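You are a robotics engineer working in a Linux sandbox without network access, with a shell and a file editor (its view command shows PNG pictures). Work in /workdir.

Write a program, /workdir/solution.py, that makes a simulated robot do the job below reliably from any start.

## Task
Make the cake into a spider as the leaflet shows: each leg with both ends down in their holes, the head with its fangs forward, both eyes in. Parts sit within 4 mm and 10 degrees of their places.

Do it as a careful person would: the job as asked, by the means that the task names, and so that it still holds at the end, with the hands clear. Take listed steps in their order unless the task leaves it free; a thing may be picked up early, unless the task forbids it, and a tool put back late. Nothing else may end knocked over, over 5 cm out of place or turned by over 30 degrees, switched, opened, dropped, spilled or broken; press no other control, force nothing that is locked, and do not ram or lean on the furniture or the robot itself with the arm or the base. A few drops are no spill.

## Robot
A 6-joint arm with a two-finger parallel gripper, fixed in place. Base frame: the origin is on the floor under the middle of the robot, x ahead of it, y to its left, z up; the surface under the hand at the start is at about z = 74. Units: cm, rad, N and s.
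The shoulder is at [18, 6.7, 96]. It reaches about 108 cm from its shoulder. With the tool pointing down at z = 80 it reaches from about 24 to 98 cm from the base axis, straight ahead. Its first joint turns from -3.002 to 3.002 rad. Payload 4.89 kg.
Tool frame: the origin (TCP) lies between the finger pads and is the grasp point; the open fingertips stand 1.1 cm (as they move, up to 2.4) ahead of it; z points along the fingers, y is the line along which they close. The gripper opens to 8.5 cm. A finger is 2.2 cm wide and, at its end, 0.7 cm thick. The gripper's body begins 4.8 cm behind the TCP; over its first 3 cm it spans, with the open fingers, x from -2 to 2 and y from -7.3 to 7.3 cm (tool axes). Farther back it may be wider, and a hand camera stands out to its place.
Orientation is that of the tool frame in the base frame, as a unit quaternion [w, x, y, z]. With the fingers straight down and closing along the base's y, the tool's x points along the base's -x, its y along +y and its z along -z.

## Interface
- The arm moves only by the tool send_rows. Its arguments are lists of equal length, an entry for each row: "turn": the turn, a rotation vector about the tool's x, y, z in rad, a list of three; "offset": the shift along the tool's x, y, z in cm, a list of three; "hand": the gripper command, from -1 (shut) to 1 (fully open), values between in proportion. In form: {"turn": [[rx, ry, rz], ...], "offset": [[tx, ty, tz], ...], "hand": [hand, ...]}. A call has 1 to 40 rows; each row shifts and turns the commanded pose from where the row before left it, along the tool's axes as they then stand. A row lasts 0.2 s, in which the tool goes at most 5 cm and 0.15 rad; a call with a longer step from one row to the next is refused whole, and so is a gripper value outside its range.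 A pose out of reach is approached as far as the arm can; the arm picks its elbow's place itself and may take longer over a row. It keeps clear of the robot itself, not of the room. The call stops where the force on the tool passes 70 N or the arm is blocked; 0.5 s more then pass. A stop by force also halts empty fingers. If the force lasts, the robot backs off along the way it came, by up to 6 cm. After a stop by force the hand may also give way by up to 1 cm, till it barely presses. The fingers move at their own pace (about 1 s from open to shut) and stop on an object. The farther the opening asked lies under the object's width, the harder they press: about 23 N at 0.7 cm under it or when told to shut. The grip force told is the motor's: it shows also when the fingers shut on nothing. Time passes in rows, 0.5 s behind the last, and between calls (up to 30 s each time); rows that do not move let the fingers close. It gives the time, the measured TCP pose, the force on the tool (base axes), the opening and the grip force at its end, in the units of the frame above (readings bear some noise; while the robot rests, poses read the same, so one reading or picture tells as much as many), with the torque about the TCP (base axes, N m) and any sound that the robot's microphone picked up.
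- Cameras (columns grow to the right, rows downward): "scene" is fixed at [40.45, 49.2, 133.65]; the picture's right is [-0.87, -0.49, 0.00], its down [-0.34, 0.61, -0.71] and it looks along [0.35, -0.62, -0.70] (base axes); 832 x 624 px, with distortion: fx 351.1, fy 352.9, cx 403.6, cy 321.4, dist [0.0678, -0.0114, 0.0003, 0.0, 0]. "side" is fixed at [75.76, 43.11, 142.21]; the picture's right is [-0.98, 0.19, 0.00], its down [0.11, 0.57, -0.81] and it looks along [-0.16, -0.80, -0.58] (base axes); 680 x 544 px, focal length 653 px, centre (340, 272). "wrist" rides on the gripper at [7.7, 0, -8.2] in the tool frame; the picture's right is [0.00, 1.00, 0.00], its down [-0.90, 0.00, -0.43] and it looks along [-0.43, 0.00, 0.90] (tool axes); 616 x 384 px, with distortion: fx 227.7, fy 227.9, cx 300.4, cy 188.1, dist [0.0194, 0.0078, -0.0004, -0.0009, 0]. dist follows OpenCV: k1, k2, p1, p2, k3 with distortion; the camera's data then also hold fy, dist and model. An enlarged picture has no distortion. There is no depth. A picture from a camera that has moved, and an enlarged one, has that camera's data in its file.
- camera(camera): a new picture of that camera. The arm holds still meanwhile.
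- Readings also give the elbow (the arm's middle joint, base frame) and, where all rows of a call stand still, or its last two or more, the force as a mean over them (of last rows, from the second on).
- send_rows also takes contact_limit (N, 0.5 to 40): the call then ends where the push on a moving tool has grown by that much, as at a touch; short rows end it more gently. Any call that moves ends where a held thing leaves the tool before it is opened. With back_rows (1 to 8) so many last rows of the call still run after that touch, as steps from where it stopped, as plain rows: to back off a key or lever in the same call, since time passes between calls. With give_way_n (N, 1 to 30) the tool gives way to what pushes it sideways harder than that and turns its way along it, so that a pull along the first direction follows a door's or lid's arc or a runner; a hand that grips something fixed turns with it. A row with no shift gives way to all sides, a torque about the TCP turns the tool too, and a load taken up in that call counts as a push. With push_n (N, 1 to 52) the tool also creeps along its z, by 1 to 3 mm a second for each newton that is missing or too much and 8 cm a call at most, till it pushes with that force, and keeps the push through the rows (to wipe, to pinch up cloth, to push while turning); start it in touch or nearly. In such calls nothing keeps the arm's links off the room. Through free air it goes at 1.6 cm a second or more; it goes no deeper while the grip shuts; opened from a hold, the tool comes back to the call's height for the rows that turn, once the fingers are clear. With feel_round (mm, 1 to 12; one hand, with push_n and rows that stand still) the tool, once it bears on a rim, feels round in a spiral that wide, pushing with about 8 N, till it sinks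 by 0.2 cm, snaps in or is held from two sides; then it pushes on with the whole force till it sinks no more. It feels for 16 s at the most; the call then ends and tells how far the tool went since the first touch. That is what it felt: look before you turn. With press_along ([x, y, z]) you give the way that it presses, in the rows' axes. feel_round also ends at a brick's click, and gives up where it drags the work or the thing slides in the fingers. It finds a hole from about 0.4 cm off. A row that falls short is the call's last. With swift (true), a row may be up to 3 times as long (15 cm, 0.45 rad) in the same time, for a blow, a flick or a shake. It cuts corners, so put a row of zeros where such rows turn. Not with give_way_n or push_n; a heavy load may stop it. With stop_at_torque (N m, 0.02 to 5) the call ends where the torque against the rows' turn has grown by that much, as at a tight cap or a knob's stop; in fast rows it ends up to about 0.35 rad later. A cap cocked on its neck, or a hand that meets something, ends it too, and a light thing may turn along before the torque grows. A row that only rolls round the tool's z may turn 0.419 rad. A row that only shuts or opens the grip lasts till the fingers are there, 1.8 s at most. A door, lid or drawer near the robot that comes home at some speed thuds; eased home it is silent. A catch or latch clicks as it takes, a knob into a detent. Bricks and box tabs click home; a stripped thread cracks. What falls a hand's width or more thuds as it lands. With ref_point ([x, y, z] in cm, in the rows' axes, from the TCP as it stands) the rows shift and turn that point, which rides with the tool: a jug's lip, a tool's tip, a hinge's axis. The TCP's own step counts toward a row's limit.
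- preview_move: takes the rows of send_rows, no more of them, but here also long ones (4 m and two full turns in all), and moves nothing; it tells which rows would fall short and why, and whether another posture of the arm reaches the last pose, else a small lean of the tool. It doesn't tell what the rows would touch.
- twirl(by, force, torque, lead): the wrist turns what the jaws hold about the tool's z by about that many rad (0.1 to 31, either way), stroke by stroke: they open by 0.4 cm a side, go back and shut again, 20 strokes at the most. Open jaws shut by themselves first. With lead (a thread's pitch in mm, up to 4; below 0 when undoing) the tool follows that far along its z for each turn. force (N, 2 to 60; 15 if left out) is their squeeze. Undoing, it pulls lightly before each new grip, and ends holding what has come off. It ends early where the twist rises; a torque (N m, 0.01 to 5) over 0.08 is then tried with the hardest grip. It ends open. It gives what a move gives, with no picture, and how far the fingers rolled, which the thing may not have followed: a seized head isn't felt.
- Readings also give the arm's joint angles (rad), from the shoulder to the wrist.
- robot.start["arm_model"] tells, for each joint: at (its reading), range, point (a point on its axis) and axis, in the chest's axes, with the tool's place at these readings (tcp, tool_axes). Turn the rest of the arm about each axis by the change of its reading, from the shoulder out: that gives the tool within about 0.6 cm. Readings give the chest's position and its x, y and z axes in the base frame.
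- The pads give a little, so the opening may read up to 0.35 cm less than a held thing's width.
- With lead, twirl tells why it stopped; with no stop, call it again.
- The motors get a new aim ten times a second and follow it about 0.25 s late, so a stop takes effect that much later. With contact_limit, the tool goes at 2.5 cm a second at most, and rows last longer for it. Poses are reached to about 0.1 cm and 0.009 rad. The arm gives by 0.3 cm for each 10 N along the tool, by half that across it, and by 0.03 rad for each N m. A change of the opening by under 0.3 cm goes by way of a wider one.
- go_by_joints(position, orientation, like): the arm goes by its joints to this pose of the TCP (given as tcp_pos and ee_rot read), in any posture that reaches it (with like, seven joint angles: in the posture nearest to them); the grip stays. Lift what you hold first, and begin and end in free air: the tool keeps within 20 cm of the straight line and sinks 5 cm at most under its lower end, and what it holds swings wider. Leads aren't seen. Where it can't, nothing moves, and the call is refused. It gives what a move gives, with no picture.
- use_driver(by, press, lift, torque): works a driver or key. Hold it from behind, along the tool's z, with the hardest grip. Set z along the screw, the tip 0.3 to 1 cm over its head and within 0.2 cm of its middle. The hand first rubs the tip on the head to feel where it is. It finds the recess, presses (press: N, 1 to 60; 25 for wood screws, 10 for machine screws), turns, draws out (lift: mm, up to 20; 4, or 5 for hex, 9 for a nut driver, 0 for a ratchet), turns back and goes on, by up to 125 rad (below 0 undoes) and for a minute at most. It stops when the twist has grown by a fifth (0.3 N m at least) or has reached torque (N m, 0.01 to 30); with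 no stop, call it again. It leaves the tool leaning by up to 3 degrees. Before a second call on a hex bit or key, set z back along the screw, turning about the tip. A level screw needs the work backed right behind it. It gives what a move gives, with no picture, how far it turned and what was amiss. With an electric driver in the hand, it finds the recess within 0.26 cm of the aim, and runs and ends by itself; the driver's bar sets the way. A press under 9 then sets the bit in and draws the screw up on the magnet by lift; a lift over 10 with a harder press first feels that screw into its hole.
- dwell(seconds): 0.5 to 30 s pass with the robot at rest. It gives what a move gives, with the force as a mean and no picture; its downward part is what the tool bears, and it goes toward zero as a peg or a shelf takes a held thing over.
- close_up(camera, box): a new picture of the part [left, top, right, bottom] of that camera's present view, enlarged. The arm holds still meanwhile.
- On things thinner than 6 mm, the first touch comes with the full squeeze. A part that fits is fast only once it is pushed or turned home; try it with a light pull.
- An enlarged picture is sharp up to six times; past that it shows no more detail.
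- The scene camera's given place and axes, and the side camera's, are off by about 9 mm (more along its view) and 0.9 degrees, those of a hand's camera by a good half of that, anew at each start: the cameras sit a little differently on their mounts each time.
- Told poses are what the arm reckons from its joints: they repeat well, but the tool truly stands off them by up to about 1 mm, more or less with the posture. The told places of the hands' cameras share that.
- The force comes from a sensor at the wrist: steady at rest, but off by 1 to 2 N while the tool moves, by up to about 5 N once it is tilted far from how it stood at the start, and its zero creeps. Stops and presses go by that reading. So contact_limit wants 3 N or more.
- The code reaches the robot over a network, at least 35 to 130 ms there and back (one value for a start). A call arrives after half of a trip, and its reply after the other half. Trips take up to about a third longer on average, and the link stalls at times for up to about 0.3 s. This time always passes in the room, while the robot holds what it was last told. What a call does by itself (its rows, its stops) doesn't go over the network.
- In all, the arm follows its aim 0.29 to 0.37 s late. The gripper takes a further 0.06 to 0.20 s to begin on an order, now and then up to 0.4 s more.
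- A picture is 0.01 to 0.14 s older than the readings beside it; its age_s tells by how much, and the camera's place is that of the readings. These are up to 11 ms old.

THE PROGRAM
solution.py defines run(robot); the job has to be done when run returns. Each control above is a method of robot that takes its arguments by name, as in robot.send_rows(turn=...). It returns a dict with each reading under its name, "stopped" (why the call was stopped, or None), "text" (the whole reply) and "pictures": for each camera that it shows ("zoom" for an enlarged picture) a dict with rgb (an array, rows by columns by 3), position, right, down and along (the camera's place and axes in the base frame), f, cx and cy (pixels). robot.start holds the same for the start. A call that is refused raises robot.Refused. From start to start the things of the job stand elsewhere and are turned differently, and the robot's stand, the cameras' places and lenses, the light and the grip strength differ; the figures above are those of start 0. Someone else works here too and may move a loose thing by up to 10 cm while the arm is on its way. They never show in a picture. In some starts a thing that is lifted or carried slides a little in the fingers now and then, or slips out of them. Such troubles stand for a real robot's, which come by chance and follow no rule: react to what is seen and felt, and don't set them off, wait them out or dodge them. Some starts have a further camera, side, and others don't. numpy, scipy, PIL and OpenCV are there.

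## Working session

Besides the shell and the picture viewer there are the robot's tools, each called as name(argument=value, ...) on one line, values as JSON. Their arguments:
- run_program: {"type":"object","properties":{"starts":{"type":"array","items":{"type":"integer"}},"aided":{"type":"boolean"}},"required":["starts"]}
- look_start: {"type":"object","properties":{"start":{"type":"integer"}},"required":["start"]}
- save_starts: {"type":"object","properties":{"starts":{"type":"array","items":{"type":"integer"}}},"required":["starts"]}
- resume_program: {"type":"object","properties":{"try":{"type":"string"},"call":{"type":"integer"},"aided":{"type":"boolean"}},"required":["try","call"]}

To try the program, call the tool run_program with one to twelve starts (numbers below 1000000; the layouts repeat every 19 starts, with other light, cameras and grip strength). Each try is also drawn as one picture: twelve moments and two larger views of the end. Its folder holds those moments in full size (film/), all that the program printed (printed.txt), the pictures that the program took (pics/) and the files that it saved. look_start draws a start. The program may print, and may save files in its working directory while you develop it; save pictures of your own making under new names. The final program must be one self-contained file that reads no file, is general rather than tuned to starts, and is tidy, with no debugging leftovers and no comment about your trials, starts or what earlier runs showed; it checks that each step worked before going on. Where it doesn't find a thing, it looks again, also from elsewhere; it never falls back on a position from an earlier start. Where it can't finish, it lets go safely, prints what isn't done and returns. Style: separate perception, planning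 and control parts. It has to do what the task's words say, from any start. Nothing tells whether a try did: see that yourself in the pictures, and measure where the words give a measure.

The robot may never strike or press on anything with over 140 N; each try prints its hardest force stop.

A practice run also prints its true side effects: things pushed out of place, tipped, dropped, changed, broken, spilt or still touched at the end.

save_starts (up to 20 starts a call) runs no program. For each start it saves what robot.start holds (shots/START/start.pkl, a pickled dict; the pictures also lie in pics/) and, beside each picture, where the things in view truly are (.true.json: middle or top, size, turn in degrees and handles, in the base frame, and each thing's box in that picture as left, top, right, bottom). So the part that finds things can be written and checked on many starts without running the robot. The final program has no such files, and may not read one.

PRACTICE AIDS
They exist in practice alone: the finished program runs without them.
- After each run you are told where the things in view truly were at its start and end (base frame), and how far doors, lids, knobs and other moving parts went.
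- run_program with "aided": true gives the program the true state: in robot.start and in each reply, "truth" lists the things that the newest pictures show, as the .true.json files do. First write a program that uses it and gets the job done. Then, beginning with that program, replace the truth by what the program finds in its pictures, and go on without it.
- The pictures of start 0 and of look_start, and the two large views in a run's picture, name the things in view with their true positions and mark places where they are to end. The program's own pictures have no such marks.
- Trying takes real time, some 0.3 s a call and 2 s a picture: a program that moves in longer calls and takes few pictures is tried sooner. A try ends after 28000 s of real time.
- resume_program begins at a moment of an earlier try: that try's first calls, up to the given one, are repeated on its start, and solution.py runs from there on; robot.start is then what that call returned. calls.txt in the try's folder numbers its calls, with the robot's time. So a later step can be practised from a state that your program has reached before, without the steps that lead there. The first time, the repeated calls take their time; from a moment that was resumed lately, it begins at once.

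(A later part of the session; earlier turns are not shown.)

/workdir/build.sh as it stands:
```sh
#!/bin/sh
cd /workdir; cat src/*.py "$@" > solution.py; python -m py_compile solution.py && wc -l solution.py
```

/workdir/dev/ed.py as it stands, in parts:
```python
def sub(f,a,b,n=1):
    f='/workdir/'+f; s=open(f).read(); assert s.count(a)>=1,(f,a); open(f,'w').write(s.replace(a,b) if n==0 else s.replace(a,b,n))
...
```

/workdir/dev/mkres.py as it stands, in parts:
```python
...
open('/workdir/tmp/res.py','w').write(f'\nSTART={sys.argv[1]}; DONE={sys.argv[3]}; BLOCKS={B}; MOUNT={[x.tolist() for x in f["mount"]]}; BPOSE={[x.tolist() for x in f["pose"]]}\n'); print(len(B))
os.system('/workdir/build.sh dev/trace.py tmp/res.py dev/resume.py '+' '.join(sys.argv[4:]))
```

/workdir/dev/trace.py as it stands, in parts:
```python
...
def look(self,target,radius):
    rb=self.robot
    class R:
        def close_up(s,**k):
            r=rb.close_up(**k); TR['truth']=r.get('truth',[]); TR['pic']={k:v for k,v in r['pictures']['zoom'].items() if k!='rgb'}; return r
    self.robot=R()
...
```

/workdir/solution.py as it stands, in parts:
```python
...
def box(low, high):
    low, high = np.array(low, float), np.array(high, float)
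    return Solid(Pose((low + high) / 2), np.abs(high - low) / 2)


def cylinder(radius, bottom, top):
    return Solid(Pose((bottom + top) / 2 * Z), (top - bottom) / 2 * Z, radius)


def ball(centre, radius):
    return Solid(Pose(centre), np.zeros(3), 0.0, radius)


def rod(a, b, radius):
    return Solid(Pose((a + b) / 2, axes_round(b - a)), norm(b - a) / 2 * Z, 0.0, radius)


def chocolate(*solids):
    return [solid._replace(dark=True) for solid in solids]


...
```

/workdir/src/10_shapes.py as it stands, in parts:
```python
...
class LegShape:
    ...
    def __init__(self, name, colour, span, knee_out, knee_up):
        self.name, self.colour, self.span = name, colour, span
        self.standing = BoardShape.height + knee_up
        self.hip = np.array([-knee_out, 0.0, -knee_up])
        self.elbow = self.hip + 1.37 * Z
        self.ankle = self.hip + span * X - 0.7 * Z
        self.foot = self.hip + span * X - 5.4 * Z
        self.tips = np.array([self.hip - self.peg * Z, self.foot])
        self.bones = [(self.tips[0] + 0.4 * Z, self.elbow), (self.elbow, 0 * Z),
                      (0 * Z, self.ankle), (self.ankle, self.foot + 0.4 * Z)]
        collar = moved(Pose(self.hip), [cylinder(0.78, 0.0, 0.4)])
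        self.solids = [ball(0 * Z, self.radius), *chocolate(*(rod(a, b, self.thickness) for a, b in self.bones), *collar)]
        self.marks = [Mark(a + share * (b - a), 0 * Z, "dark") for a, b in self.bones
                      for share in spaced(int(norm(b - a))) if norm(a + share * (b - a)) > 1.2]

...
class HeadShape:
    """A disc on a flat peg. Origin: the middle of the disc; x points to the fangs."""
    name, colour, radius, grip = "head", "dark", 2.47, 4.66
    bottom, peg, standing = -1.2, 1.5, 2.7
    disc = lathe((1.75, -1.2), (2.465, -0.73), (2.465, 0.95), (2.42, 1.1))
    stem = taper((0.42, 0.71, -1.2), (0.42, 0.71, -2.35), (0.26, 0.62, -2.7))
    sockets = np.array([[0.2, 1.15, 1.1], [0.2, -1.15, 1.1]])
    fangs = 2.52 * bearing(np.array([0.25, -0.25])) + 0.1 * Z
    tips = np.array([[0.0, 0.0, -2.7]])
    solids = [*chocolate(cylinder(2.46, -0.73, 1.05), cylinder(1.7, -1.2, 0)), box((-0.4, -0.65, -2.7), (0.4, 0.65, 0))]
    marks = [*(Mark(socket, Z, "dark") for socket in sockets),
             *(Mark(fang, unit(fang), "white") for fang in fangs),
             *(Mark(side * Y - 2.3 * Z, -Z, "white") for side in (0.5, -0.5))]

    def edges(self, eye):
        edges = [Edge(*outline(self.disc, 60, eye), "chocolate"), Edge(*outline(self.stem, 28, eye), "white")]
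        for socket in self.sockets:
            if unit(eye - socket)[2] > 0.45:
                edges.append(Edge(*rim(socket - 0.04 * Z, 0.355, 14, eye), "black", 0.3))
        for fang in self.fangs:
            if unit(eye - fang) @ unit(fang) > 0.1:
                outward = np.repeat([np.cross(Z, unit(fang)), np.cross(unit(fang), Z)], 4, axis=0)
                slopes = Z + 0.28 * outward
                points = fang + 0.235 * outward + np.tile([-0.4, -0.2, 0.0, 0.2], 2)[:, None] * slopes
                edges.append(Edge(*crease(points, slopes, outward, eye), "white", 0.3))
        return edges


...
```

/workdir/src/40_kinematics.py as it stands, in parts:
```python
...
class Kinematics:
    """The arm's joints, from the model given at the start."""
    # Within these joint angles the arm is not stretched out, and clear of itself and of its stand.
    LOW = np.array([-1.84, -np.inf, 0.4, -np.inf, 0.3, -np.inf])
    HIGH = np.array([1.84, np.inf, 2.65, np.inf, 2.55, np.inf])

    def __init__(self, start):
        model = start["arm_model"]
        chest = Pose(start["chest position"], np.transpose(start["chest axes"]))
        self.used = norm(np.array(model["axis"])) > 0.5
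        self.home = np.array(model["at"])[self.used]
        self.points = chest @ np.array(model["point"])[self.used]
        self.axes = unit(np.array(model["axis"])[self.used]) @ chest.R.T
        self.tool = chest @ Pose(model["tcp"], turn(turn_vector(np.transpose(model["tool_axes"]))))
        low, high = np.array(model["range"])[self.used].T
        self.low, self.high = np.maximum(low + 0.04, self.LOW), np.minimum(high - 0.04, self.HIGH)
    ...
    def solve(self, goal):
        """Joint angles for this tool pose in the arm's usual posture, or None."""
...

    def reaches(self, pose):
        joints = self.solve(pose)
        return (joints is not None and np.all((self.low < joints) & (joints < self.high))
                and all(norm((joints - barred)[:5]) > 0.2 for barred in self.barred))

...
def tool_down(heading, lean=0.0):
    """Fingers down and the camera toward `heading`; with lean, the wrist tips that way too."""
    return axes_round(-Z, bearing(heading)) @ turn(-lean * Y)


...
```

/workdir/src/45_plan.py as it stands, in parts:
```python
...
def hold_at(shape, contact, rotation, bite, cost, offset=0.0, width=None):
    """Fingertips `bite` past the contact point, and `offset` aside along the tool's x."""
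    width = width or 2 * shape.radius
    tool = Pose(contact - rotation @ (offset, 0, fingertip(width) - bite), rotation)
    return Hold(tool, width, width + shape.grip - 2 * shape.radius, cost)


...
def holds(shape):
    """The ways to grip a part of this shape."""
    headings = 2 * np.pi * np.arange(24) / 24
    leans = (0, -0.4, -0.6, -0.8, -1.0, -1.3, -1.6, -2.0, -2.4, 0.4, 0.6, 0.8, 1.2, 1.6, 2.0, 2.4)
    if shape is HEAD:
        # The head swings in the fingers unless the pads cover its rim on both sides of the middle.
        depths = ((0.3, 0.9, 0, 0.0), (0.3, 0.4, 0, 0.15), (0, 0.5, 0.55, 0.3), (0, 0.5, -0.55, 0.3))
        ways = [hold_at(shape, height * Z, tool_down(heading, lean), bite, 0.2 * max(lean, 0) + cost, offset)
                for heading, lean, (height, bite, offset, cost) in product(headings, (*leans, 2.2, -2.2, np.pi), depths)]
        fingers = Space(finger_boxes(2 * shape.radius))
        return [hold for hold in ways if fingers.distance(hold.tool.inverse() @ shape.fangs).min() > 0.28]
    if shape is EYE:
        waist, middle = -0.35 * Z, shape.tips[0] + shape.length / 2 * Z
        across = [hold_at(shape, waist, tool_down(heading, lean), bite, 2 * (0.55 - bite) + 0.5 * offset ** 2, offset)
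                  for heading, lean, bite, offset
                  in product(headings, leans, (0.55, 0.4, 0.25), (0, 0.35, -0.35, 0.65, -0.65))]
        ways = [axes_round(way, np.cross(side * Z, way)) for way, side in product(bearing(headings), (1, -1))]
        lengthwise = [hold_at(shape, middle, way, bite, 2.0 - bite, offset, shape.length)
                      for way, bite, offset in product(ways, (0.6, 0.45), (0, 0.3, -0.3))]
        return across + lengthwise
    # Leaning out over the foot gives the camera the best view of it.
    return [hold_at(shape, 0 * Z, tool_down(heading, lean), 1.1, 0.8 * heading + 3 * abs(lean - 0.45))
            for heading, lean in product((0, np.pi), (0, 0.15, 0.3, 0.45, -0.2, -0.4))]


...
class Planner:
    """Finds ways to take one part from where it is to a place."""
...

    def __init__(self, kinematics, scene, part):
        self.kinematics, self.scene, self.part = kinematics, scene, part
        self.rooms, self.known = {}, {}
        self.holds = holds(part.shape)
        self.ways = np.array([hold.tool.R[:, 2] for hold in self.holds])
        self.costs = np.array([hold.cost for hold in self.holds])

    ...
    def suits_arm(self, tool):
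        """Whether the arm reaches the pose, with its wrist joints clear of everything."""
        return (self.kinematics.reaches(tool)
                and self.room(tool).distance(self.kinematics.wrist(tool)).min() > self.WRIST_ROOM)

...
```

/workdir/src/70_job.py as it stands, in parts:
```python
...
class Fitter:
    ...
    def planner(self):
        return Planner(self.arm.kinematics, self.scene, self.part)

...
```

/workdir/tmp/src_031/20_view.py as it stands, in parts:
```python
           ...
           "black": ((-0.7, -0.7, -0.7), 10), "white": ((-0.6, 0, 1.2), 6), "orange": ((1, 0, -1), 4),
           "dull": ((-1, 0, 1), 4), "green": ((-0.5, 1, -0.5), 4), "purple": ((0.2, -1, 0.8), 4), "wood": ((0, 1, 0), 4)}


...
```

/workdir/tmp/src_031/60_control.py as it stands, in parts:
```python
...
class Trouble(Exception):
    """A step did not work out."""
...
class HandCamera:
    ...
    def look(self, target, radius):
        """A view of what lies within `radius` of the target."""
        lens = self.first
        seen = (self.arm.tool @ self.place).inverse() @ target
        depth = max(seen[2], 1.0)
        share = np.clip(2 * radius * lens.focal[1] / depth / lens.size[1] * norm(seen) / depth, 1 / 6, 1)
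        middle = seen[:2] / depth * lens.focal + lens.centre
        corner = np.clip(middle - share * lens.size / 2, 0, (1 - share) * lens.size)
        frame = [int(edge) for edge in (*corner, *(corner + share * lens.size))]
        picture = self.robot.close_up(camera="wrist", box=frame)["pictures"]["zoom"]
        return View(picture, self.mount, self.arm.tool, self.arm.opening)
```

```bash
cd /workdir && cp -r src tmp/src_036 && python - <<'E'
import sys; sys.path.insert(0,'dev')
from ed import *
sub('src/40_kinematics.py','''    HIGH = np.array([1.84, np.inf, 2.65, np.inf, 2.55, np.inf])
''','''    HIGH = np.array([1.84, np.inf, 2.65, np.inf, 2.55, np.inf])
    # How much farther the joints may go to finish what was planned within them.
    SLACK = np.array([0.03, 0.03, 0.1, 0.03, 0.03, 0.03])
''')
sub('src/40_kinematics.py','''    def reaches(self, pose):
        joints = self.solve(pose)
        return (joints is not None and np.all((self.low < joints) & (joints < self.high))
''','''    def reaches(self, pose, slack=0.0):
        joints = self.solve(pose)
        return (joints is not None and np.all((self.low - slack < joints) & (joints < self.high + slack))
''')
sub('src/45_plan.py','''    def __init__(self, kinematics, scene, part):
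        self.kinematics, self.scene, self.part = kinematics, scene, part
''','''    def __init__(self, kinematics, scene, part, slack=0.0):
        self.kinematics, self.scene, self.part, self.slack = kinematics, scene, part, slack
''')
sub('src/45_plan.py','return (self.kinematics.reaches(tool)\n','return (self.kinematics.reaches(tool, self.slack)\n')
sub('src/70_job.py','return Planner(self.arm.kinematics, self.scene, self.part)','return Planner(self.arm.kinematics, self.scene, self.part, Kinematics.SLACK)')
# long lines
sub('src/45_plan.py','''        ways = [hold_at(shape, height * Z, tool_down(heading, lean), bite, 0.2 * max(lean, 0) + cost, offset)
                for heading, lean, (height, bite, offset, cost) in product(headings, (*leans, 2.2, -2.2, np.pi), depths)]
''','''        leans += (2.2, -2.2, np.pi)
        ways = [hold_at(shape, height * Z, tool_down(heading, lean), bite, 0.2 * max(lean, 0) + cost, offset)
                for heading, lean, (height, bite, offset, cost) in product(headings, leans, depths)]
''')
sub('src/10_shapes.py','''        self.solids = [ball(0 * Z, self.radius), *chocolate(*(rod(a, b, self.thickness) for a, b in self.bones), *collar)]
''','''        rods = [rod(a, b, self.thickness) for a, b in self.bones]
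        self.solids = [ball(0 * Z, self.radius), *chocolate(*rods, *collar)]
''')
sub('src/10_shapes.py','''    solids = [*chocolate(cylinder(2.46, -0.73, 1.05), cylinder(1.7, -1.2, 0)), box((-0.4, -0.65, -2.7), (0.4, 0.65, 0))]
''','''    solids = [*chocolate(cylinder(2.46, -0.73, 1.05), cylinder(1.7, -1.2, 0)),
              box((-0.4, -0.65, -2.7), (0.4, 0.65, 0))]
''')
sub('src/20_view.py','''"dull": ((-1, 0, 1), 4), "green": ((-0.5, 1, -0.5), 4), "purple": ((0.2, -1, 0.8), 4), "wood": ((0, 1, 0), 4)}''',
'''"dull": ((-1, 0, 1), 4), "green": ((-0.5, 1, -0.5), 4), "purple": ((0.2, -1, 0.8), 4),
           "wood": ((0, 1, 0), 4)}''')
sub('src/60_control.py','''        picture = self.robot.close_up(camera="wrist", box=frame)["pictures"]["zoom"]
        return''','''        try:
            picture = self.robot.close_up(camera="wrist", box=frame)["pictures"]["zoom"]
        except self.robot.Refused as refusal:
            raise Trouble(f"a picture was refused ({refusal})") from refusal
        return''')
sub('dev/trace.py','''    class R:
        def close_up''','''    class R:
        Refused=rb.Refused
        def close_up''')
E
./build.sh && awk 'length>120 {print FNR": "$0}' solution.py; cat dev/brief.py; ls runs | tail -15; ls runs/036_start55 | head -20
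```

```text
1812 solution.py
"""condensed trace: python dev/brief.py 020_start2 [from-pattern]"""
import sys,re,glob
for name in sys.argv[1:]:
  for d in sorted(glob.glob(f'/workdir/runs/{name}')):
    out=[];cur=''
    for l in open(d+'/trace.txt').read().split('\n'):
        nums=lambda s:[float(x) for x in re.findall(r'-?\d+\.?\d*',s)]
        if l.startswith('=='):
            m=re.match(r'== (.*) t=(\d+).*call=(\d+).*lean=(\d+)',l); out.append('%s t%s c%s L%s:'%(''.join(w[0] for w in m[1].split()).upper(),m[2],m[3],m[4]))
        elif l.startswith('  held'):
            m=re.match(r'  held .* v(\d+) q=(\S+) d=(\[.*?\]) r=(\[.*?\])',l); q=float(m[2]); dd=nums(m[3]); r=nums(m[4])
            big=max(map(abs,dd))>.15 or max(map(abs,r))>2.5
            out[-1]+=f" h{q*100:.0f}"+(f"(v{m[1]} {','.join('%.1f'%x for x in dd)} r{','.join('%.0f'%x for x in r)})" if big or q<.6 else '')
        elif l.startswith('  fit confirm') or l.startswith('  fit watch_place'):
            m=re.match(r'  fit (.).* v(\d+) q=(\S+) d=(\[.*?\])',l); q=float(m[3]); dd=nums(m[4])
            if q<.7 or max(map(abs,dd))>.15: out[-1]+=f" {m[1]}{q*100:.0f}(v{m[2]} {','.join('%.1f'%x for x in dd)})"
        elif l.startswith('  fit review'):
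            m=re.match(r'  fit review (.*) v(\d+) q=(\S+) d=(\[.*?\]) r=(\[.*?\])',l); q=float(m[3]); dd=nums(m[4]); r=nums(m[5])
            if q<.7 or max(map(abs,dd))>.25 or max(map(abs,r[:2]))>4: out.append(f"  review {m[1]} v{m[2]} q{q} {dd} {r}")
        elif l.startswith('  lower'): out[-1]+=(' OK' if 'ok=True' in l else ' NO'+re.sub(r'\s+',' ',l.split('off=')[1]))+('' if 'drop=0.0' in l else 'd'+l.split('drop=')[1][:3])
        elif 'mean squeeze' in l: out[-1]+=' F'+l.split()[-1]
        elif l.startswith('  STOP'): out[-1]+=' SLIP' if 'left the tool' in l else ' stop'
        elif l.startswith('  SOUND'): out[-1]+=' <'+l[8:50]+'>'
        elif l.startswith('survey'):
            its=l[8:].split('; '); out.append(f"  survey {sum('leg' in i and 't0' in i for i in its)} legs; "+'; '.join(re.sub(r'\s+',' ',i) for i in its if not('leg' in i and 't0' in i)))
        elif l.startswith(('PRINT','inspect','end','NOTE')): out.append('  '+l)
    print('#####',d.split('/')[-1]); print('\n'.join(out))
033_start47
034_start47
035_start11
036_start52
036_start53
036_start54
036_start55
036_start56
036_start57
036_start58
036_start59
036_start60
036_start66
036_start68
036_start87
calls.txt
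film
film.png
log.pkl
pics
printed.txt
solution.py
trace.txt
```

```bash
cd /workdir && ./build.sh dev/trace.py
```

```text
1897 solution.py
```

run_program(starts=[55,61,62,63,64,65,67,69,70,71,72,73], aided=true)

```text
start 55: the program ran to its end; ended at 688 s after 331 calls; force stops 0; side effects: none; picture: runs/037_start55/film.png
truly, at the start (base frame, cm): long chocolate leg middle [88.4, -15.0, 80.2], turned 108.0 degrees; short chocolate leg middle [84.0, -17.3, 79.6], turned 108.0 degrees; long chocolate leg middle [79.2, -18.0, 80.2], turned 108.0 degrees; short chocolate leg middle [74.9, -20.2, 79.6], turned 108.0 degrees; long chocolate leg middle [49.1, -68.5, 80.2], turned 141.0 degrees; short chocolate leg middle [46.7, -72.7, 79.6], turned 141.0 degrees; long chocolate leg middle [43.0, -76.0, 80.2], turned 141.0 degrees; short chocolate leg middle [40.6, -80.2, 79.6], turned 141.0 degrees; chocolate spider head middle [31.4, -70.1, 75.7], turned 122.0 degrees; sugar eye middle [20.7, -59.2, 75.5], turned 121.0 degrees; sugar eye middle [36.3, -47.7, 75.5], turned -29.0 degrees; topper stand middle [34.3, -62.1, 75.1], turned -146.0 degrees
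truly, at the end (base frame, cm): long chocolate leg middle [62.1, -34.5, 80.2], turned 77.0 degrees; short chocolate leg middle [65.4, -37.0, 79.6], turned 49.0 degrees; long chocolate leg middle [68.9, -44.2, 80.2], turned -7.0 degrees; short chocolate leg middle [67.6, -40.2, 79.6], turned 21.0 degrees; long chocolate leg middle [61.2, -51.9, 80.2], turned -83.0 degrees; short chocolate leg middle [57.3, -50.6, 79.6], turned -112.0 degrees; long chocolate leg middle [51.5, -45.1, 80.2], turned -167.0 degrees; short chocolate leg middle [54.1, -48.4, 79.6], turned -139.0 degrees; chocolate spider head middle [57.3, -40.3, 80.6], turned -135.0 degrees; sugar eye middle [58.0, -39.3, 82.8], turned 76.0 degrees; sugar eye middle [56.3, -41.0, 82.8], turned 11.0 degrees; cake board middle [61.0, -44.0, 78.4], turned -135.0 degrees; leaflet middle [78.1, -61.0, 87.3], turned -135.0 degrees; drying block middle [81.4, -16.8, 77.1], turned -162.0 degrees; topper stand middle [34.3, -62.1, 75.1], turned -146.0 degrees; drying block middle [44.2, -73.8, 77.1], turned -129.0 degrees
The spider is complete.

start 61: the program ran to its end; ended at 1320 s after 579 calls; force stops 0; side effects: none; picture: runs/037_start61/film.png
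truly, at the start (base frame, cm): long chocolate leg middle [89.3, -3.9, 80.2], turned 126.0 degrees; short chocolate leg middle [85.9, -7.4, 79.6], turned 126.0 degrees; long chocolate leg middle [81.5, -9.6, 80.2], turned 126.0 degrees; short chocolate leg middle [78.1, -13.0, 79.6], turned 126.0 degrees; long chocolate leg middle [52.9, -50.3, 80.2], turned 136.0 degrees; short chocolate leg middle [50.2, -54.3, 79.6], turned 136.0 degrees; long chocolate leg middle [46.3, -57.2, 80.2], turned 136.0 degrees; short chocolate leg middle [43.5, -61.2, 79.6], turned 136.0 degrees; chocolate spider head middle [38.1, -40.0, 75.7], turned 43.0 degrees; sugar eye middle [31.2, -64.8, 75.5], turned 5.0 degrees; sugar eye middle [34.5, -56.7, 75.5], turned 25.0 degrees; cake board middle [64.5, -33.3, 78.4], turned -135.0 degrees; drying block middle [83.2, -7.8, 77.1], turned -144.0 degrees
truly, at the end (base frame, cm): long chocolate leg middle [65.6, -23.9, 80.2], turned 77.0 degrees; short chocolate leg middle [68.9, -26.4, 79.6], turned 49.0 degrees; long chocolate leg middle [72.4, -33.6, 80.2], turned -6.0 degrees; short chocolate leg middle [71.1, -29.6, 79.6], turned 22.0 degrees; long chocolate leg middle [64.7, -41.2, 80.2], turned -83.0 degrees; short chocolate leg middle [60.8, -40.0, 79.6], turned -110.0 degrees; long chocolate leg middle [55.1, -34.5, 80.2], turned -167.0 degrees; short chocolate leg middle [57.6, -37.7, 79.6], turned -139.0 degrees; chocolate spider head middle [60.8, -29.6, 80.6], turned -135.0 degrees; sugar eye middle [59.8, -30.4, 82.8], turned 41.0 degrees; sugar eye middle [38.3, -50.7, 75.3], turned -76.0 degrees; topper stand middle [32.2, -47.5, 75.1], turned -138.0 degrees; drying block middle [47.6, -55.2, 77.1], turned -134.0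 degrees; cake board middle [64.5, -33.3, 78.4], turned -135.0 degrees; leaflet middle [80.9, -49.9, 87.3], turned -136.0 degrees
left eye: the eye is no longer where it was
right eye: no eye to take
right eye: no eye to take
right eye: no eye to take
right eye: no eye to take
right eye: no eye to take
right eye: no eye to take
right eye: no eye to take
right eye: no eye to take
Not done: right eye

start 62: the program ran to its end; ended at 681 s after 336 calls; force stops 0; side effects: none; picture: runs/037_start62/film.png
truly, at the start (base frame, cm): long chocolate leg middle [78.2, -25.0, 80.2], turned 172.0 degrees; short chocolate leg middle [78.3, -29.9, 79.6], turned 172.0 degrees; long chocolate leg middle [76.8, -34.5, 80.2], turned 172.0 degrees; short chocolate leg middle [76.9, -39.4, 79.6], turned 172.0 degrees; long chocolate leg middle [42.9, -68.3, 80.2], turned 140.0 degrees; short chocolate leg middle [40.4, -72.5, 79.6], turned 140.0 degrees; long chocolate leg middle [36.7, -75.6, 80.2], turned 140.0 degrees; short chocolate leg middle [34.3, -79.8, 79.6], turned 140.0 degrees; chocolate spider head middle [16.9, -74.9, 75.9], turned -162.0 degrees; sugar eye middle [23.7, -87.5, 75.5], turned -117.0 degrees; sugar eye middle [35.5, -59.8, 75.5], turned -15.0 degrees
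truly, at the end (base frame, cm): long chocolate leg middle [55.0, -41.6, 80.2], turned 77.0 degrees; short chocolate leg middle [58.3, -44.1, 79.6], turned 49.0 degrees; long chocolate leg middle [61.8, -51.2, 80.2], turned -7.0 degrees; short chocolate leg middle [60.5, -47.3, 79.6], turned 21.0 degrees; long chocolate leg middle [54.1, -58.9, 80.2], turned -83.0 degrees; short chocolate leg middle [50.2, -57.7, 79.6], turned -111.0 degrees; long chocolate leg middle [44.5, -52.1, 80.2], turned -167.0 degrees; short chocolate leg middle [47.0, -55.4, 79.6], turned -139.0 degrees; chocolate spider head middle [50.2, -47.4, 80.6], turned -139.0 degrees; sugar eye middle [50.9, -46.4, 82.8], turned -148.0 degrees; sugar eye middle [49.1, -47.9, 82.8], turned -53.0 degrees; cake board middle [53.9, -51.0, 78.4], turned -135.0 degrees; leaflet middle [71.0, -68.1, 87.3], turned -135.0 degrees; drying block middle [76.7, -32.1, 77.1], turned -98.0 degrees; drying block middle [37.9, -73.5, 77.1], turned -130.0 degrees; topper stand middle [26.2, -64.3, 75.1], turned -135.0 degrees
The spider is complete.

start 63: the program ran to its end; ended at 676 s after 328 calls; force stops 0; side effects: none; picture: runs/037_start63/film.png
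truly, at the start (base frame, cm): long chocolate leg middle [91.3, -6.1, 80.2], turned 121.0 degrees; short chocolate leg middle [87.6, -9.3, 79.6], turned 121.0 degrees; long chocolate leg middle [83.1, -11.1, 80.2], turned 121.0 degrees; short chocolate leg middle [79.4, -14.2, 79.6], turned 121.0 degrees; long chocolate leg middle [55.4, -55.3, 80.2], turned 139.0 degrees; short chocolate leg middle [52.8, -59.4, 79.6], turned 139.0 degrees; long chocolate leg middle [49.0, -62.5, 80.2], turned 139.0 degrees; short chocolate leg middle [46.5, -66.6, 79.6], turned 139.0 degrees; chocolate spider head middle [33.8, -71.5, 75.9], turned 66.0 degrees; sugar eye middle [37.7, -43.8, 75.5], turned 68.0 degrees; sugar eye middle [47.0, -41.4, 75.5], turned 136.0 degrees; topper stand middle [40.3, -50.2, 75.1], turned -135.0 degrees
truly, at the end (base frame, cm): long chocolate leg middle [69.2, -27.4, 80.2], turned 77.0 degrees; short chocolate leg middle [72.5, -30.0, 79.6], turned 49.0 degrees; long chocolate leg middle [75.9, -37.1, 80.2], turned -7.0 degrees; short chocolate leg middle [74.7, -33.2, 79.6], turned 21.0 degrees; long chocolate leg middle [68.3, -44.8, 80.2], turned -83.0 degrees; short chocolate leg middle [64.3, -43.5, 79.6], turned -111.0 degrees; long chocolate leg middle [58.6, -38.0, 80.2], turned -166.0 degrees; short chocolate leg middle [61.1, -41.3, 79.6], turned -140.0 degrees; chocolate spider head middle [64.4, -33.1, 80.6], turned -135.0 degrees; sugar eye middle [65.0, -32.2, 82.8], turned 146.0 degrees; sugar eye middle [63.4, -33.8, 82.8], turned 146.0 degrees; cake board middle [68.0, -36.9, 78.4], turned -135.0 degrees; leaflet middle [88.2, -50.7, 87.3], turned -135.0 degrees; drying block middle [84.9, -9.4, 77.1], turned -149.0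 degrees; drying block middle [50.3, -60.4, 77.1], turned -131.0 degrees; topper stand middle [40.3, -50.2, 75.1], turned -135.0 degrees
The spider is complete.

start 64: the program ran to its end; ended at 855 s after 401 calls; force stops 0; side effects: none; picture: runs/037_start64/film.png
truly, at the start (base frame, cm): long chocolate leg middle [68.0, -8.3, 80.2], turned 159.0 degrees; short chocolate leg middle [67.0, -13.1, 79.6], turned 159.0 degrees; long chocolate leg middle [64.5, -17.2, 80.2], turned 159.0 degrees; short chocolate leg middle [63.5, -22.0, 79.6], turned 159.0 degrees; long chocolate leg middle [36.7, -65.2, 80.2], turned 117.0 degrees; short chocolate leg middle [32.8, -68.1, 79.6], turned 117.0 degrees; long chocolate leg middle [28.2, -69.6, 80.2], turned 117.0 degrees; short chocolate leg middle [24.3, -72.5, 79.6], turned 117.0 degrees; chocolate spider head middle [24.3, -47.2, 75.7], turned 83.0 degrees; sugar eye middle [14.3, -66.8, 75.5], turned 37.0 degrees; sugar eye middle [13.7, -59.8, 75.5], turned -128.0 degrees; topper stand middle [23.7, -53.8, 75.1], turned -141.0 degrees; drying block middle [30.1, -68.1, 77.1], turned -153.0 degrees; cake board middle [50.3, -40.4, 78.4], turned -135.0 degrees
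truly, at the end (base frame, cm): long chocolate leg middle [51.5, -31.0, 80.2], turned 77.0 degrees; short chocolate leg middle [57.0, -36.7, 79.6], turned 21.0 degrees; long chocolate leg middle [58.2, -40.7, 80.2], turned -8.0 degrees; short chocolate leg middle [43.5, -44.9, 79.6], turned -139.0 degrees; long chocolate leg middle [50.6, -48.3, 80.2], turned -83.0 degrees; short chocolate leg middle [46.6, -47.1, 79.6], turned -112.0 degrees; long chocolate leg middle [40.9, -41.5, 80.2], turned -167.0 degrees; short chocolate leg middle [54.8, -33.6, 79.6], turned 48.0 degrees; chocolate spider head middle [46.6, -36.8, 80.6], turned -135.0 degrees; sugar eye middle [47.2, -35.8, 82.8], turned 124.0 degrees; sugar eye middle [45.7, -37.5, 82.8], turned -104.0 degrees; cake board middle [50.3, -40.4, 78.4], turned -135.0 degrees; leaflet middle [67.4, -57.5, 87.3], turned -135.0 degrees; drying block middle [65.0, -14.9, 77.1], turned -111.0 degrees; topper stand middle [23.7, -53.8, 75.1], turned -141.0 degrees; drying block middle [30.1, -68.1, 77.1], turned -153.0 degrees
right eye: the eye is no longer where it was
The spider is complete.

start 65: the program ran to its end; ended at 712 s after 343 calls; force stops 0; side effects: none; picture: runs/037_start65/film.png
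truly, at the start (base frame, cm): long chocolate leg middle [95.2, -13.5, 80.2], turned 167.0 degrees; short chocolate leg middle [94.9, -18.4, 79.6], turned 167.0 degrees; long chocolate leg middle [93.0, -22.9, 80.2], turned 167.0 degrees; short chocolate leg middle [92.7, -27.7, 79.6], turned 167.0 degrees; long chocolate leg middle [53.7, -59.8, 80.2], turned 140.0 degrees; short chocolate leg middle [51.2, -64.0, 79.6], turned 140.0 degrees; long chocolate leg middle [47.6, -67.2, 80.2], turned 140.0 degrees; short chocolate leg middle [45.1, -71.4, 79.6], turned 140.0 degrees; chocolate spider head middle [23.0, -68.9, 75.9], turned 63.0 degrees; sugar eye middle [34.7, -71.8, 75.5], turned 30.0 degrees; sugar eye middle [40.9, -43.4, 75.5], turned -15.0 degrees
truly, at the end (base frame, cm): long chocolate leg middle [65.6, -31.0, 80.2], turned 77.0 degrees; short chocolate leg middle [68.9, -33.5, 79.6], turned 49.0 degrees; long chocolate leg middle [72.4, -40.6, 80.2], turned -7.0 degrees; short chocolate leg middle [71.1, -36.7, 79.6], turned 20.0 degrees; long chocolate leg middle [64.7, -48.3, 80.2], turned -83.0 degrees; short chocolate leg middle [60.8, -47.1, 79.6], turned -111.0 degrees; long chocolate leg middle [55.1, -41.5, 80.2], turned -167.0 degrees; short chocolate leg middle [57.6, -44.8, 79.6], turned -139.0 degrees; chocolate spider head middle [60.8, -36.7, 80.6], turned -134.0 degrees; sugar eye middle [61.4, -35.7, 82.8], turned 130.0 degrees; sugar eye middle [59.8, -37.4, 82.8], turned -2.0 degrees; cake board middle [64.5, -40.4, 78.4], turned -135.0 degrees; leaflet middle [81.6, -57.5, 87.3], turned -135.0 degrees; drying block middle [93.1, -20.4, 77.1], turned -103.0 degrees; drying block middle [48.8, -65.1, 77.1], turned -130.0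 degrees; topper stand middle [36.8, -53.7, 75.1], turned -135.0 degrees
The spider is complete.

start 67: the program ran to its end; ended at 666 s after 338 calls; force stops 0; side effects: none; picture: runs/037_start67/film.png
truly, at the start (base frame, cm): long chocolate leg middle [82.4, -1.9, 80.2], turned 155.0 degrees; short chocolate leg middle [81.1, -6.6, 79.6], turned 155.0 degrees; long chocolate leg middle [78.4, -10.6, 80.2], turned 155.0 degrees; short chocolate leg middle [77.1, -15.3, 79.6], turned 155.0 degrees; long chocolate leg middle [48.6, -51.4, 80.2], turned 119.0 degrees; short chocolate leg middle [44.8, -54.5, 79.6], turned 119.0 degrees; long chocolate leg middle [40.2, -56.1, 80.2], turned 119.0 degrees; short chocolate leg middle [36.4, -59.1, 79.6], turned 119.0 degrees; chocolate spider head middle [28.5, -39.7, 75.9], turned 118.0 degrees; sugar eye middle [42.8, -37.8, 75.5], turned -54.0 degrees; sugar eye middle [24.3, -48.9, 75.5], turned 24.0 degrees; cake board middle [61.0, -29.8, 78.4], turned -135.0 degrees; topper stand middle [33.3, -43.1, 75.1], turned -135.0 degrees
truly, at the end (base frame, cm): long chocolate leg middle [62.1, -20.4, 80.2], turned 77.0 degrees; short chocolate leg middle [65.4, -22.9, 79.6], turned 49.0 degrees; long chocolate leg middle [68.9, -30.0, 80.2], turned -7.0 degrees; short chocolate leg middle [67.6, -26.1, 79.6], turned 21.0 degrees; long chocolate leg middle [61.2, -37.7, 80.2], turned -83.0 degrees; short chocolate leg middle [57.2, -36.4, 79.6], turned -110.0 degrees; long chocolate leg middle [51.5, -30.9, 80.2], turned -167.0 degrees; short chocolate leg middle [54.1, -34.2, 79.6], turned -139.0 degrees; chocolate spider head middle [57.2, -26.1, 80.6], turned -136.0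 degrees; sugar eye middle [56.2, -26.8, 82.8], turned -59.0 degrees; sugar eye middle [57.9, -25.2, 82.8], turned 166.0 degrees; cake board middle [61.0, -29.8, 78.4], turned -135.0 degrees; leaflet middle [78.0, -46.9, 87.3], turned -134.0 degrees; drying block middle [79.0, -8.3, 77.1], turned -115.0 degrees; topper stand middle [33.3, -43.1, 75.1], turned -135.0 degrees; drying block middle [42.1, -54.5, 77.1], turned -151.0 degrees
The spider is complete.

start 69: the program ran to its end; ended at 640 s after 328 calls; force stops 0; side effects: none; picture: runs/037_start69/film.png
truly, at the start (base frame, cm): long chocolate leg middle [90.3, -12.7, 80.2], turned 102.0 degrees; short chocolate leg middle [85.8, -14.5, 79.6], turned 102.0 degrees; long chocolate leg middle [80.9, -14.8, 80.2], turned 102.0 degrees; short chocolate leg middle [76.4, -16.6, 79.6], turned 102.0 degrees; long chocolate leg middle [49.6, -55.8, 80.2], turned 142.0 degrees; short chocolate leg middle [47.3, -60.1, 79.6], turned 142.0 degrees; long chocolate leg middle [43.7, -63.4, 80.2], turned 142.0 degrees; short chocolate leg middle [41.3, -67.6, 79.6], turned 142.0 degrees; chocolate spider head middle [27.2, -68.7, 75.9], turned -121.0 degrees; sugar eye middle [35.9, -71.8, 75.5], turned 68.0 degrees; sugar eye middle [27.7, -46.0, 75.5], turned -100.0 degrees; cake board middle [61.0, -36.9, 78.4], turned -135.0 degrees; drying block middle [83.2, -13.8, 77.1], turned -168.0 degrees
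truly, at the end (base frame, cm): long chocolate leg middle [62.1, -27.4, 80.2], turned 77.0 degrees; short chocolate leg middle [65.4, -30.0, 79.6], turned 49.0 degrees; long chocolate leg middle [68.9, -37.1, 80.2], turned -7.0 degrees; short chocolate leg middle [67.6, -33.2, 79.6], turned 21.0 degrees; long chocolate leg middle [61.2, -44.8, 80.2], turned -83.0 degrees; short chocolate leg middle [57.3, -43.5, 79.6], turned -112.0 degrees; long chocolate leg middle [51.5, -38.0, 80.2], turned -167.0 degrees; short chocolate leg middle [54.1, -41.3, 79.6], turned -139.0 degrees; chocolate spider head middle [57.2, -33.2, 80.6], turned -137.0 degrees; sugar eye middle [58.0, -32.4, 82.8], turned 132.0 degrees; sugar eye middle [56.3, -33.9, 82.8], turned -67.0 degrees; cake board middle [61.0, -36.9, 78.4], turned -135.0 degrees; leaflet middle [78.1, -54.0, 87.3], turned -135.0 degrees; drying block middle [83.2, -13.8, 77.1], turned -168.0 degrees; drying block middle [44.8, -61.2, 77.1], turned -128.0 degrees; topper stand middle [33.3, -50.2, 75.1], turned -135.0 degrees
The spider is complete.

start 70: the program ran to its end; ended at 978 s after 428 calls; force stops 0; side effects: none; picture: runs/037_start70/film.png
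truly, at the start (base frame, cm): long chocolate leg middle [78.0, -9.7, 80.2], turned 161.0 degrees; short chocolate leg middle [77.1, -14.5, 79.6], turned 161.0 degrees; long chocolate leg middle [74.8, -18.7, 80.2], turned 161.0 degrees; short chocolate leg middle [73.9, -23.5, 79.6], turned 161.0 degrees; long chocolate leg middle [41.2, -57.7, 80.2], turned 138.0 degrees; short chocolate leg middle [38.6, -61.8, 79.6], turned 138.0 degrees; long chocolate leg middle [34.9, -64.9, 80.2], turned 138.0 degrees; short chocolate leg middle [32.3, -69.0, 79.6], turned 138.0 degrees; chocolate spider head middle [29.4, -51.6, 76.7], turned -142.0 degrees; sugar eye middle [34.0, -79.1, 75.5], turned 36.0 degrees; sugar eye middle [32.0, -43.1, 75.5], turned -160.0 degrees; cake board middle [57.4, -40.4, 78.4], turned -135.0 degrees; drying block middle [75.1, -16.3, 77.1], turned -109.0 degrees
truly, at the end (base frame, cm): long chocolate leg middle [58.6, -31.0, 80.2], turned 77.0 degrees; short chocolate leg middle [61.8, -33.5, 79.6], turned 49.0 degrees; long chocolate leg middle [65.4, -40.7, 80.2], turned -7.0 degrees; short chocolate leg middle [64.1, -36.7, 79.6], turned 21.0 degrees; long chocolate leg middle [57.7, -48.4, 80.2], turned -83.0 degrees; short chocolate leg middle [53.7, -47.1, 79.6], turned -110.0 degrees; long chocolate leg middle [48.0, -41.5, 80.2], turned -166.0 degrees; short chocolate leg middle [50.5, -44.8, 79.6], turned -138.0 degrees; chocolate spider head middle [53.7, -36.7, 80.6], turned -135.0 degrees; sugar eye middle [52.7, -37.4, 82.8], turned 70.0 degrees; sugar eye middle [54.4, -35.8, 82.8], turned 137.0 degrees; cake board middle [57.4, -40.4, 78.4], turned -135.0 degrees; leaflet middle [74.5, -57.5, 87.3], turned -135.0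 degrees; drying block middle [75.1, -16.3, 77.1], turned -109.0 degrees; drying block middle [36.1, -62.8, 77.1], turned -132.0 degrees; topper stand middle [26.2, -54.0, 75.1], turned -142.0 degrees
left eye: the eye is no longer where it was
The spider is complete.

start 71: the program ran to its end; ended at 724 s after 347 calls; force stops 0; side effects: none; picture: runs/037_start71/film.png
truly, at the start (base frame, cm): long chocolate leg middle [69.1, -8.6, 80.2], turned 166.0 degrees; short chocolate leg middle [68.7, -13.5, 79.6], turned 166.0 degrees; long chocolate leg middle [66.7, -17.9, 80.2], turned 166.0 degrees; short chocolate leg middle [66.3, -22.8, 79.6], turned 166.0 degrees; long chocolate leg middle [34.2, -58.6, 80.2], turned 127.0 degrees; short chocolate leg middle [30.9, -62.2, 79.6], turned 127.0 degrees; long chocolate leg middle [26.5, -64.4, 80.2], turned 127.0 degrees; short chocolate leg middle [23.2, -67.9, 79.6], turned 127.0 degrees; chocolate spider head middle [20.9, -53.0, 76.7], turned -138.0 degrees; sugar eye middle [14.4, -46.4, 75.5], turned 115.0 degrees; sugar eye middle [29.7, -45.7, 75.5], turned 133.0 degrees; drying block middle [28.2, -62.6, 77.1], turned -143.0 degrees; topper stand middle [18.0, -55.7, 75.1], turned -138.0 degrees; cake board middle [46.8, -36.9, 78.4], turned -135.0 degrees; leaflet middle [65.7, -51.8, 87.3], turned -134.0 degrees
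truly, at the end (base frame, cm): long chocolate leg middle [48.0, -27.4, 80.2], turned 77.0 degrees; short chocolate leg middle [51.2, -30.0, 79.6], turned 50.0 degrees; long chocolate leg middle [54.7, -37.1, 80.2], turned -7.0 degrees; short chocolate leg middle [53.5, -33.2, 79.6], turned 22.0 degrees; long chocolate leg middle [47.1, -44.8, 80.2], turned -83.0 degrees; short chocolate leg middle [43.1, -43.5, 79.6], turned -112.0 degrees; long chocolate leg middle [37.4, -38.0, 80.2], turned -167.0 degrees; short chocolate leg middle [39.9, -41.3, 79.6], turned -139.0 degrees; chocolate spider head middle [43.1, -33.2, 80.6], turned -136.0 degrees; sugar eye middle [43.8, -32.2, 82.8], turned 68.0 degrees; sugar eye middle [42.2, -33.8, 82.8], turned 160.0 degrees; cake board middle [46.8, -36.9, 78.4], turned -135.0 degrees; leaflet middle [65.7, -51.8, 87.3], turned -134.0 degrees; drying block middle [66.8, -15.5, 77.1], turned -104.0 degrees; drying block middle [28.2, -62.6, 77.1], turned -143.0 degrees; topper stand middle [18.0, -55.7, 75.1], turned -138.0 degrees
The spider is complete.

start 72: the program ran to its end; ended at 648 s after 335 calls; force stops 0; side effects: none; picture: runs/037_start72/film.png
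truly, at the start (base frame, cm): long chocolate leg middle [84.5, -18.0, 80.2], turned 160.0 degrees; short chocolate leg middle [83.6, -22.8, 79.6], turned 160.0 degrees; long chocolate leg middle [81.1, -27.0, 80.2], turned 160.0 degrees; short chocolate leg middle [80.2, -31.8, 79.6], turned 160.0 degrees; long chocolate leg middle [45.6, -65.9, 80.2], turned 132.0 degrees; short chocolate leg middle [42.6, -69.7, 79.6], turned 132.0 degrees; long chocolate leg middle [38.5, -72.4, 80.2], turned 132.0 degrees; short chocolate leg middle [35.5, -76.2, 79.6], turned 132.0 degrees; chocolate spider head middle [29.4, -59.7, 76.7], turned -117.0 degrees; sugar eye middle [45.0, -77.6, 75.5], turned 133.0 degrees; sugar eye middle [36.3, -45.0, 75.5], turned 65.0 degrees; cake board middle [57.4, -47.5, 78.4], turned -135.0 degrees; topper stand middle [27.6, -63.3, 75.1], turned -117.0 degrees
truly, at the end (base frame, cm): long chocolate leg middle [58.5, -38.1, 80.2], turned 77.0 degrees; short chocolate leg middle [61.8, -40.6, 79.6], turned 49.0 degrees; long chocolate leg middle [65.3, -47.7, 80.2], turned -7.0 degrees; short chocolate leg middle [64.0, -43.8, 79.6], turned 20.0 degrees; long chocolate leg middle [57.6, -55.4, 80.2], turned -83.0 degrees; short chocolate leg middle [53.7, -54.2, 79.6], turned -112.0 degrees; long chocolate leg middle [48.0, -48.6, 80.2], turned -167.0 degrees; short chocolate leg middle [50.5, -51.9, 79.6], turned -139.0 degrees; chocolate spider head middle [53.8, -43.8, 80.6], turned -136.0 degrees; sugar eye middle [54.5, -42.8, 82.8], turned 32.0 degrees; sugar eye middle [52.9, -44.4, 82.8], turned 71.0 degrees; cake board middle [57.4, -47.5, 78.4], turned -135.0 degrees; leaflet middle [81.1, -57.1, 87.3], turned -134.0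 degrees; drying block middle [81.6, -24.6, 77.1], turned -110.0 degrees; drying block middle [39.9, -70.4, 77.1], turned -138.0 degrees; topper stand middle [27.7, -63.3, 75.1], turned -117.0 degrees
The spider is complete.

start 73: the program ran to its end; ended at 688 s after 329 calls; force stops 0; side effects: none; picture: runs/037_start73/film.png
truly, at the start (base frame, cm): long chocolate leg middle [87.6, 7.1, 80.2], turned 168.0 degrees; short chocolate leg middle [87.4, 2.2, 79.6], turned 168.0 degrees; long chocolate leg middle [85.5, -2.3, 80.2], turned 168.0 degrees; short chocolate leg middle [85.3, -7.1, 79.6], turned 168.0 degrees; long chocolate leg middle [51.3, -45.3, 80.2], turned 132.0 degrees; short chocolate leg middle [48.3, -49.1, 79.6], turned 132.0 degrees; long chocolate leg middle [44.1, -51.7, 80.2], turned 132.0 degrees; short chocolate leg middle [41.1, -55.5, 79.6], turned 132.0 degrees; chocolate spider head middle [27.6, -53.1, 75.9], turned -141.0 degrees; sugar eye middle [49.2, -60.0, 75.5], turned 121.0 degrees; sugar eye middle [42.9, -24.0, 75.5], turned -12.0 degrees; cake board middle [64.5, -26.3, 78.4], turned -135.0 degrees; drying block middle [45.6, -49.8, 77.1], turned -138.0 degrees; topper stand middle [36.8, -39.6, 75.1], turned -135.0 degrees; leaflet middle [85.1, -39.4, 87.3], turned -136.0 degrees
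truly, at the end (base frame, cm): long chocolate leg middle [65.6, -16.9, 80.2], turned 76.0 degrees; short chocolate leg middle [68.9, -19.4, 79.6], turned 48.0 degrees; long chocolate leg middle [72.4, -26.5, 80.2], turned -7.0 degrees; short chocolate leg middle [71.1, -22.6, 79.6], turned 20.0 degrees; long chocolate leg middle [64.7, -34.2, 80.2], turned -83.0 degrees; short chocolate leg middle [60.8, -32.9, 79.6], turned -112.0 degrees; long chocolate leg middle [55.0, -27.5, 80.2], turned -167.0 degrees; short chocolate leg middle [57.6, -30.7, 79.6], turned -139.0 degrees; chocolate spider head middle [60.7, -22.6, 80.6], turned -134.0 degrees; sugar eye middle [61.4, -21.6, 82.8], turned 37.0 degrees; sugar eye middle [59.8, -23.3, 82.8], turned 6.0 degrees; cake board middle [64.5, -26.3, 78.4], turned -135.0 degrees; leaflet middle [85.1, -39.4, 87.3], turned -136.0 degrees; drying block middle [85.6, 0.2, 77.1], turned -102.0 degrees; topper stand middle [36.8, -39.6, 75.1], turned -135.0 degrees; drying block middle [45.6, -49.8, 77.1], turned -138.0 degrees
The spider is complete.
```

```bash
cd /workdir && python dev/brief.py '037_start*' | grep -v -E "^[A-Z]+ t[0-9]+ c[0-9]+ L[0-9]+: (F[0-9.]+ )+(h[7-9][0-9] |h100 |stop )+OK(d0.3)?$" | grep -v -E "^  (inspect.* t[01]$|end|PRINT The spider|survey 8 legs)" | cut -c1-260
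```

```text
##### 037_start55
FRLL t356 c198 L26: F0.28 h86 h86 h91 h85 w67(v60 -0.1,0.0,0.0) OK
  inspect: head [ 31.63 -70.53  76.4 ] t44
H t427 c233 L23: F0.90 h88 SLIP h92 h98 h100(v71 -0.1,-0.1,-0.4 r-0,0,0) h95 OK
##### 037_start61
RLLL t239 c131 L26: F0.26 h91 h97 h98(v44 -0.0,-0.0,-0.0 r1,4,0) h94 h96 OK
  inspect: head [ 38.41 -39.6   76.36] t44
H t431 c234 L23: SLIP F1.02 h84 h96 h88 h89 OK
LE t510 c271 L0: F0.08 c0(v80 -0.0,-0.0,0.0)
  PRINT left eye: the eye is no longer where it was
  survey 0 legs; eye [ 31.3 -64.8 75.9] t0; eye [ 38.5 -50.3 75.1] t122 stand=True
  inspect: eye [ 38.45 -50.33  75.2 ] t126
  inspect: eye [ 38.46 -50.32  75.19] t129
  PRINT right eye: no eye to take
  survey 0 legs; eye [ 38.5 -50.3 75.1] t128 stand=True
  inspect: eye [ 38.46 -50.32  75.17] t127
  PRINT right eye: no eye to take
  survey 0 legs; eye [ 38.6 -50.3 75.1] t126 stand=True
  inspect: eye [ 38.47 -50.32  75.12] t128
  PRINT right eye: no eye to take
  survey 0 legs; eye [ 38.5 -50.3 75.2] t126 stand=True
  inspect: eye [ 38.46 -50.33  75.16] t126
  PRINT right eye: no eye to take
  survey 0 legs; eye [ 38.5 -50.3 75.2] t125 stand=True
  inspect: eye [ 38.46 -50.32  75.15] t126
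  PRINT right eye: no eye to take
  survey 0 legs; eye [ 38.5 -50.3 75.1] t126 stand=True
  inspect: eye [ 38.47 -50.32  75.18] t129
  PRINT right eye: no eye to take
  survey 0 legs; eye [ 38.5 -50.4 75.1] t126 stand=True
  inspect: eye [ 38.46 -50.32  75.15] t129
  PRINT right eye: no eye to take
  survey 0 legs; eye [ 38.5 -50.3 75.1] t127 stand=True
  inspect: eye [ 38.45 -50.31  75.17] t125
  PRINT right eye: no eye to take
  PRINT Not done: right eye
##### 037_start62
RRLL t319 c175 L26: F0.54 h93 h93 h97(v54 -0.0,0.1,-0.0 r1,4,0) h99 h92 OK
H t438 c235 L0: SLIP F0.92 h93 h90 h86 SLIP h89 NO[-0.1 -0.03 1. ] h90 h80 OK
##### 037_start63
RRSL t151 c81 L26: SLIP F0.28 h97 h84 h90 h83 OK
RLLL t245 c131 L26: F0.66 h97 h94 h100(v44 0.0,0.0,-0.1 r1,3,0) h100 h88 OK
H t441 c234 L0: F0.64 h85 h89 h92 SLIP h88 OK
RE t607 c300 L0: F0.30 h83 h95 h90 h86(v91 -0.0,0.0,0.2 r-1,-0,-0) OK
##### 037_start64
RRLL t317 c175 L26: F0.40 h98 h88 h97(v54 -0.0,0.0,-0.0 r-0,6,0) h99 h90 OK
  inspect: head [ 23.89 -46.93  76.44] t44
RE t598 c300 L0: F0.06 c2(v88 -0.0,-0.3,-0.0)
  PRINT right eye: the eye is no longer where it was
  survey 0 legs; eye [ 17.8 -75.3 75.1] t98 stand=True
  inspect: eye [ 17.82 -75.35  75.13] t97
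  NOTE bare v104 [  8. -67.  74.] True
SE t716 c347 L57: F0.80 h62 h75
##### 037_start65
RLSL t58 c36 L26: F0.90 h92 h77 h86 h67(v22 0.0,-0.0,0.6 r0,0,0) NO[-0.05 -0.03 0.48] h79 h77 OK
FRSL t200 c110 L26: F0.66 h93 h82 h82 h68 OK
H t468 c248 L0: F1.80 h80 h82 h83 SLIP h70(v74 0.1,0.0,-0.6 r-1,1,-0) OK
RE t635 c315 L0: F0.92 h73 h77 h82 h81(v93 0.0,-0.0,0.2 r0,0,0) OKd0.3
##### 037_start67
RLLL t247 c141 L26: F0.36 h93 h96 h97(v45 -0.0,-0.0,0.0 r-0,5,-0) h97 h86 OK
H t440 c244 L0: F1.74 h92 h86 h83 SLIP h88 OK
LE t517 c280 L0: F1.06 h90 h93 h93 h97(v84 0.0,-0.1,0.2 r0,-0,0) OKd0.3
##### 037_start69
RLLL t229 c131 L26: F0.30 h88 h97 h97(v44 -0.0,0.0,-0.0 r0,4,0) h97 h90 OK
H t413 c234 L0: SLIP SLIP F1.34 h95 h96 h93 h91(v72 -0.0,0.0,0.2 r-1,-1,-1) OK
##### 037_start70
RLLL t250 c132 L26: F0.46 h85 h84 h98(v44 0.0,-0.1,-0.1 r1,3,0) h97 h94 OK
RRLL t332 c178 L26: F0.98 h95 h83 h92(v55 -0.0,-0.1,0.0 r-0,3,0) h97 h90 OK
LE t529 c273 L0: c0(v80 0.0,0.0,0.0)
  PRINT left eye: the eye is no longer where it was
  survey 0 legs; eye [ 34. -79.1 76. ] t0; eye [ 34.8 -51. 75.1] t97 stand=True
  inspect: eye [ 34.83 -51.01  75.08] t96
LE t645 c315 L0: F0.62 h84 h83 h93 h97(v103 0.0,-0.1,0.2 r-0,0,0) OKd0.3
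  inspect: eye [ 34.83 -51.01  75.09] t96
  NOTE bare v107 [ 15. -67.  74.] True
SE t760 c346 L6: F0.30 h100 h100
  inspect: eye [ 15.   -67.1   75.07] t96
  NOTE bare v114 [ 15. -67.  74.] True
SE t843 c374 L57: F0.66 h57(v116 0.0,0.0,0.0 r0,0,0) h74
##### 037_start71
FRSL t204 c112 L26: F0.58 h93 h89(v36 -0.0,0.0,-0.2 r0,0,0) h93(v37 -0.0,-0.1,0.2 r0,-0,-0) h80 OK
RLLL t263 c140 L26: F0.32 h89 h68 h98(v45 -0.0,0.0,-0.0 r1,4,-0) h100 h90 OK
H t476 c253 L0: SLIP F0.84 h92 h89 h88 h93 OK
RE t642 c319 L0: F0.66 h76 h91 h91 h67 OK
##### 037_start72
LE t504 c277 L0: F0.64 h88 h95 h92 h88(v83 -0.0,0.0,0.2 r0,-0,0) OKd0.3
##### 037_start73
RLLL t247 c131 L26: F0.32 h92 h67 h100(v44 0.0,0.0,-0.1 r1,4,-0) h98 h96 OK
H t449 c235 L0: SLIP F0.88 h95 h95 h93 h90 OK
LE t527 c271 L0: F0.64 h90 h90 h95 h91(v83 -0.0,0.1,0.2 r-0,0,-0) OKd0.3
```

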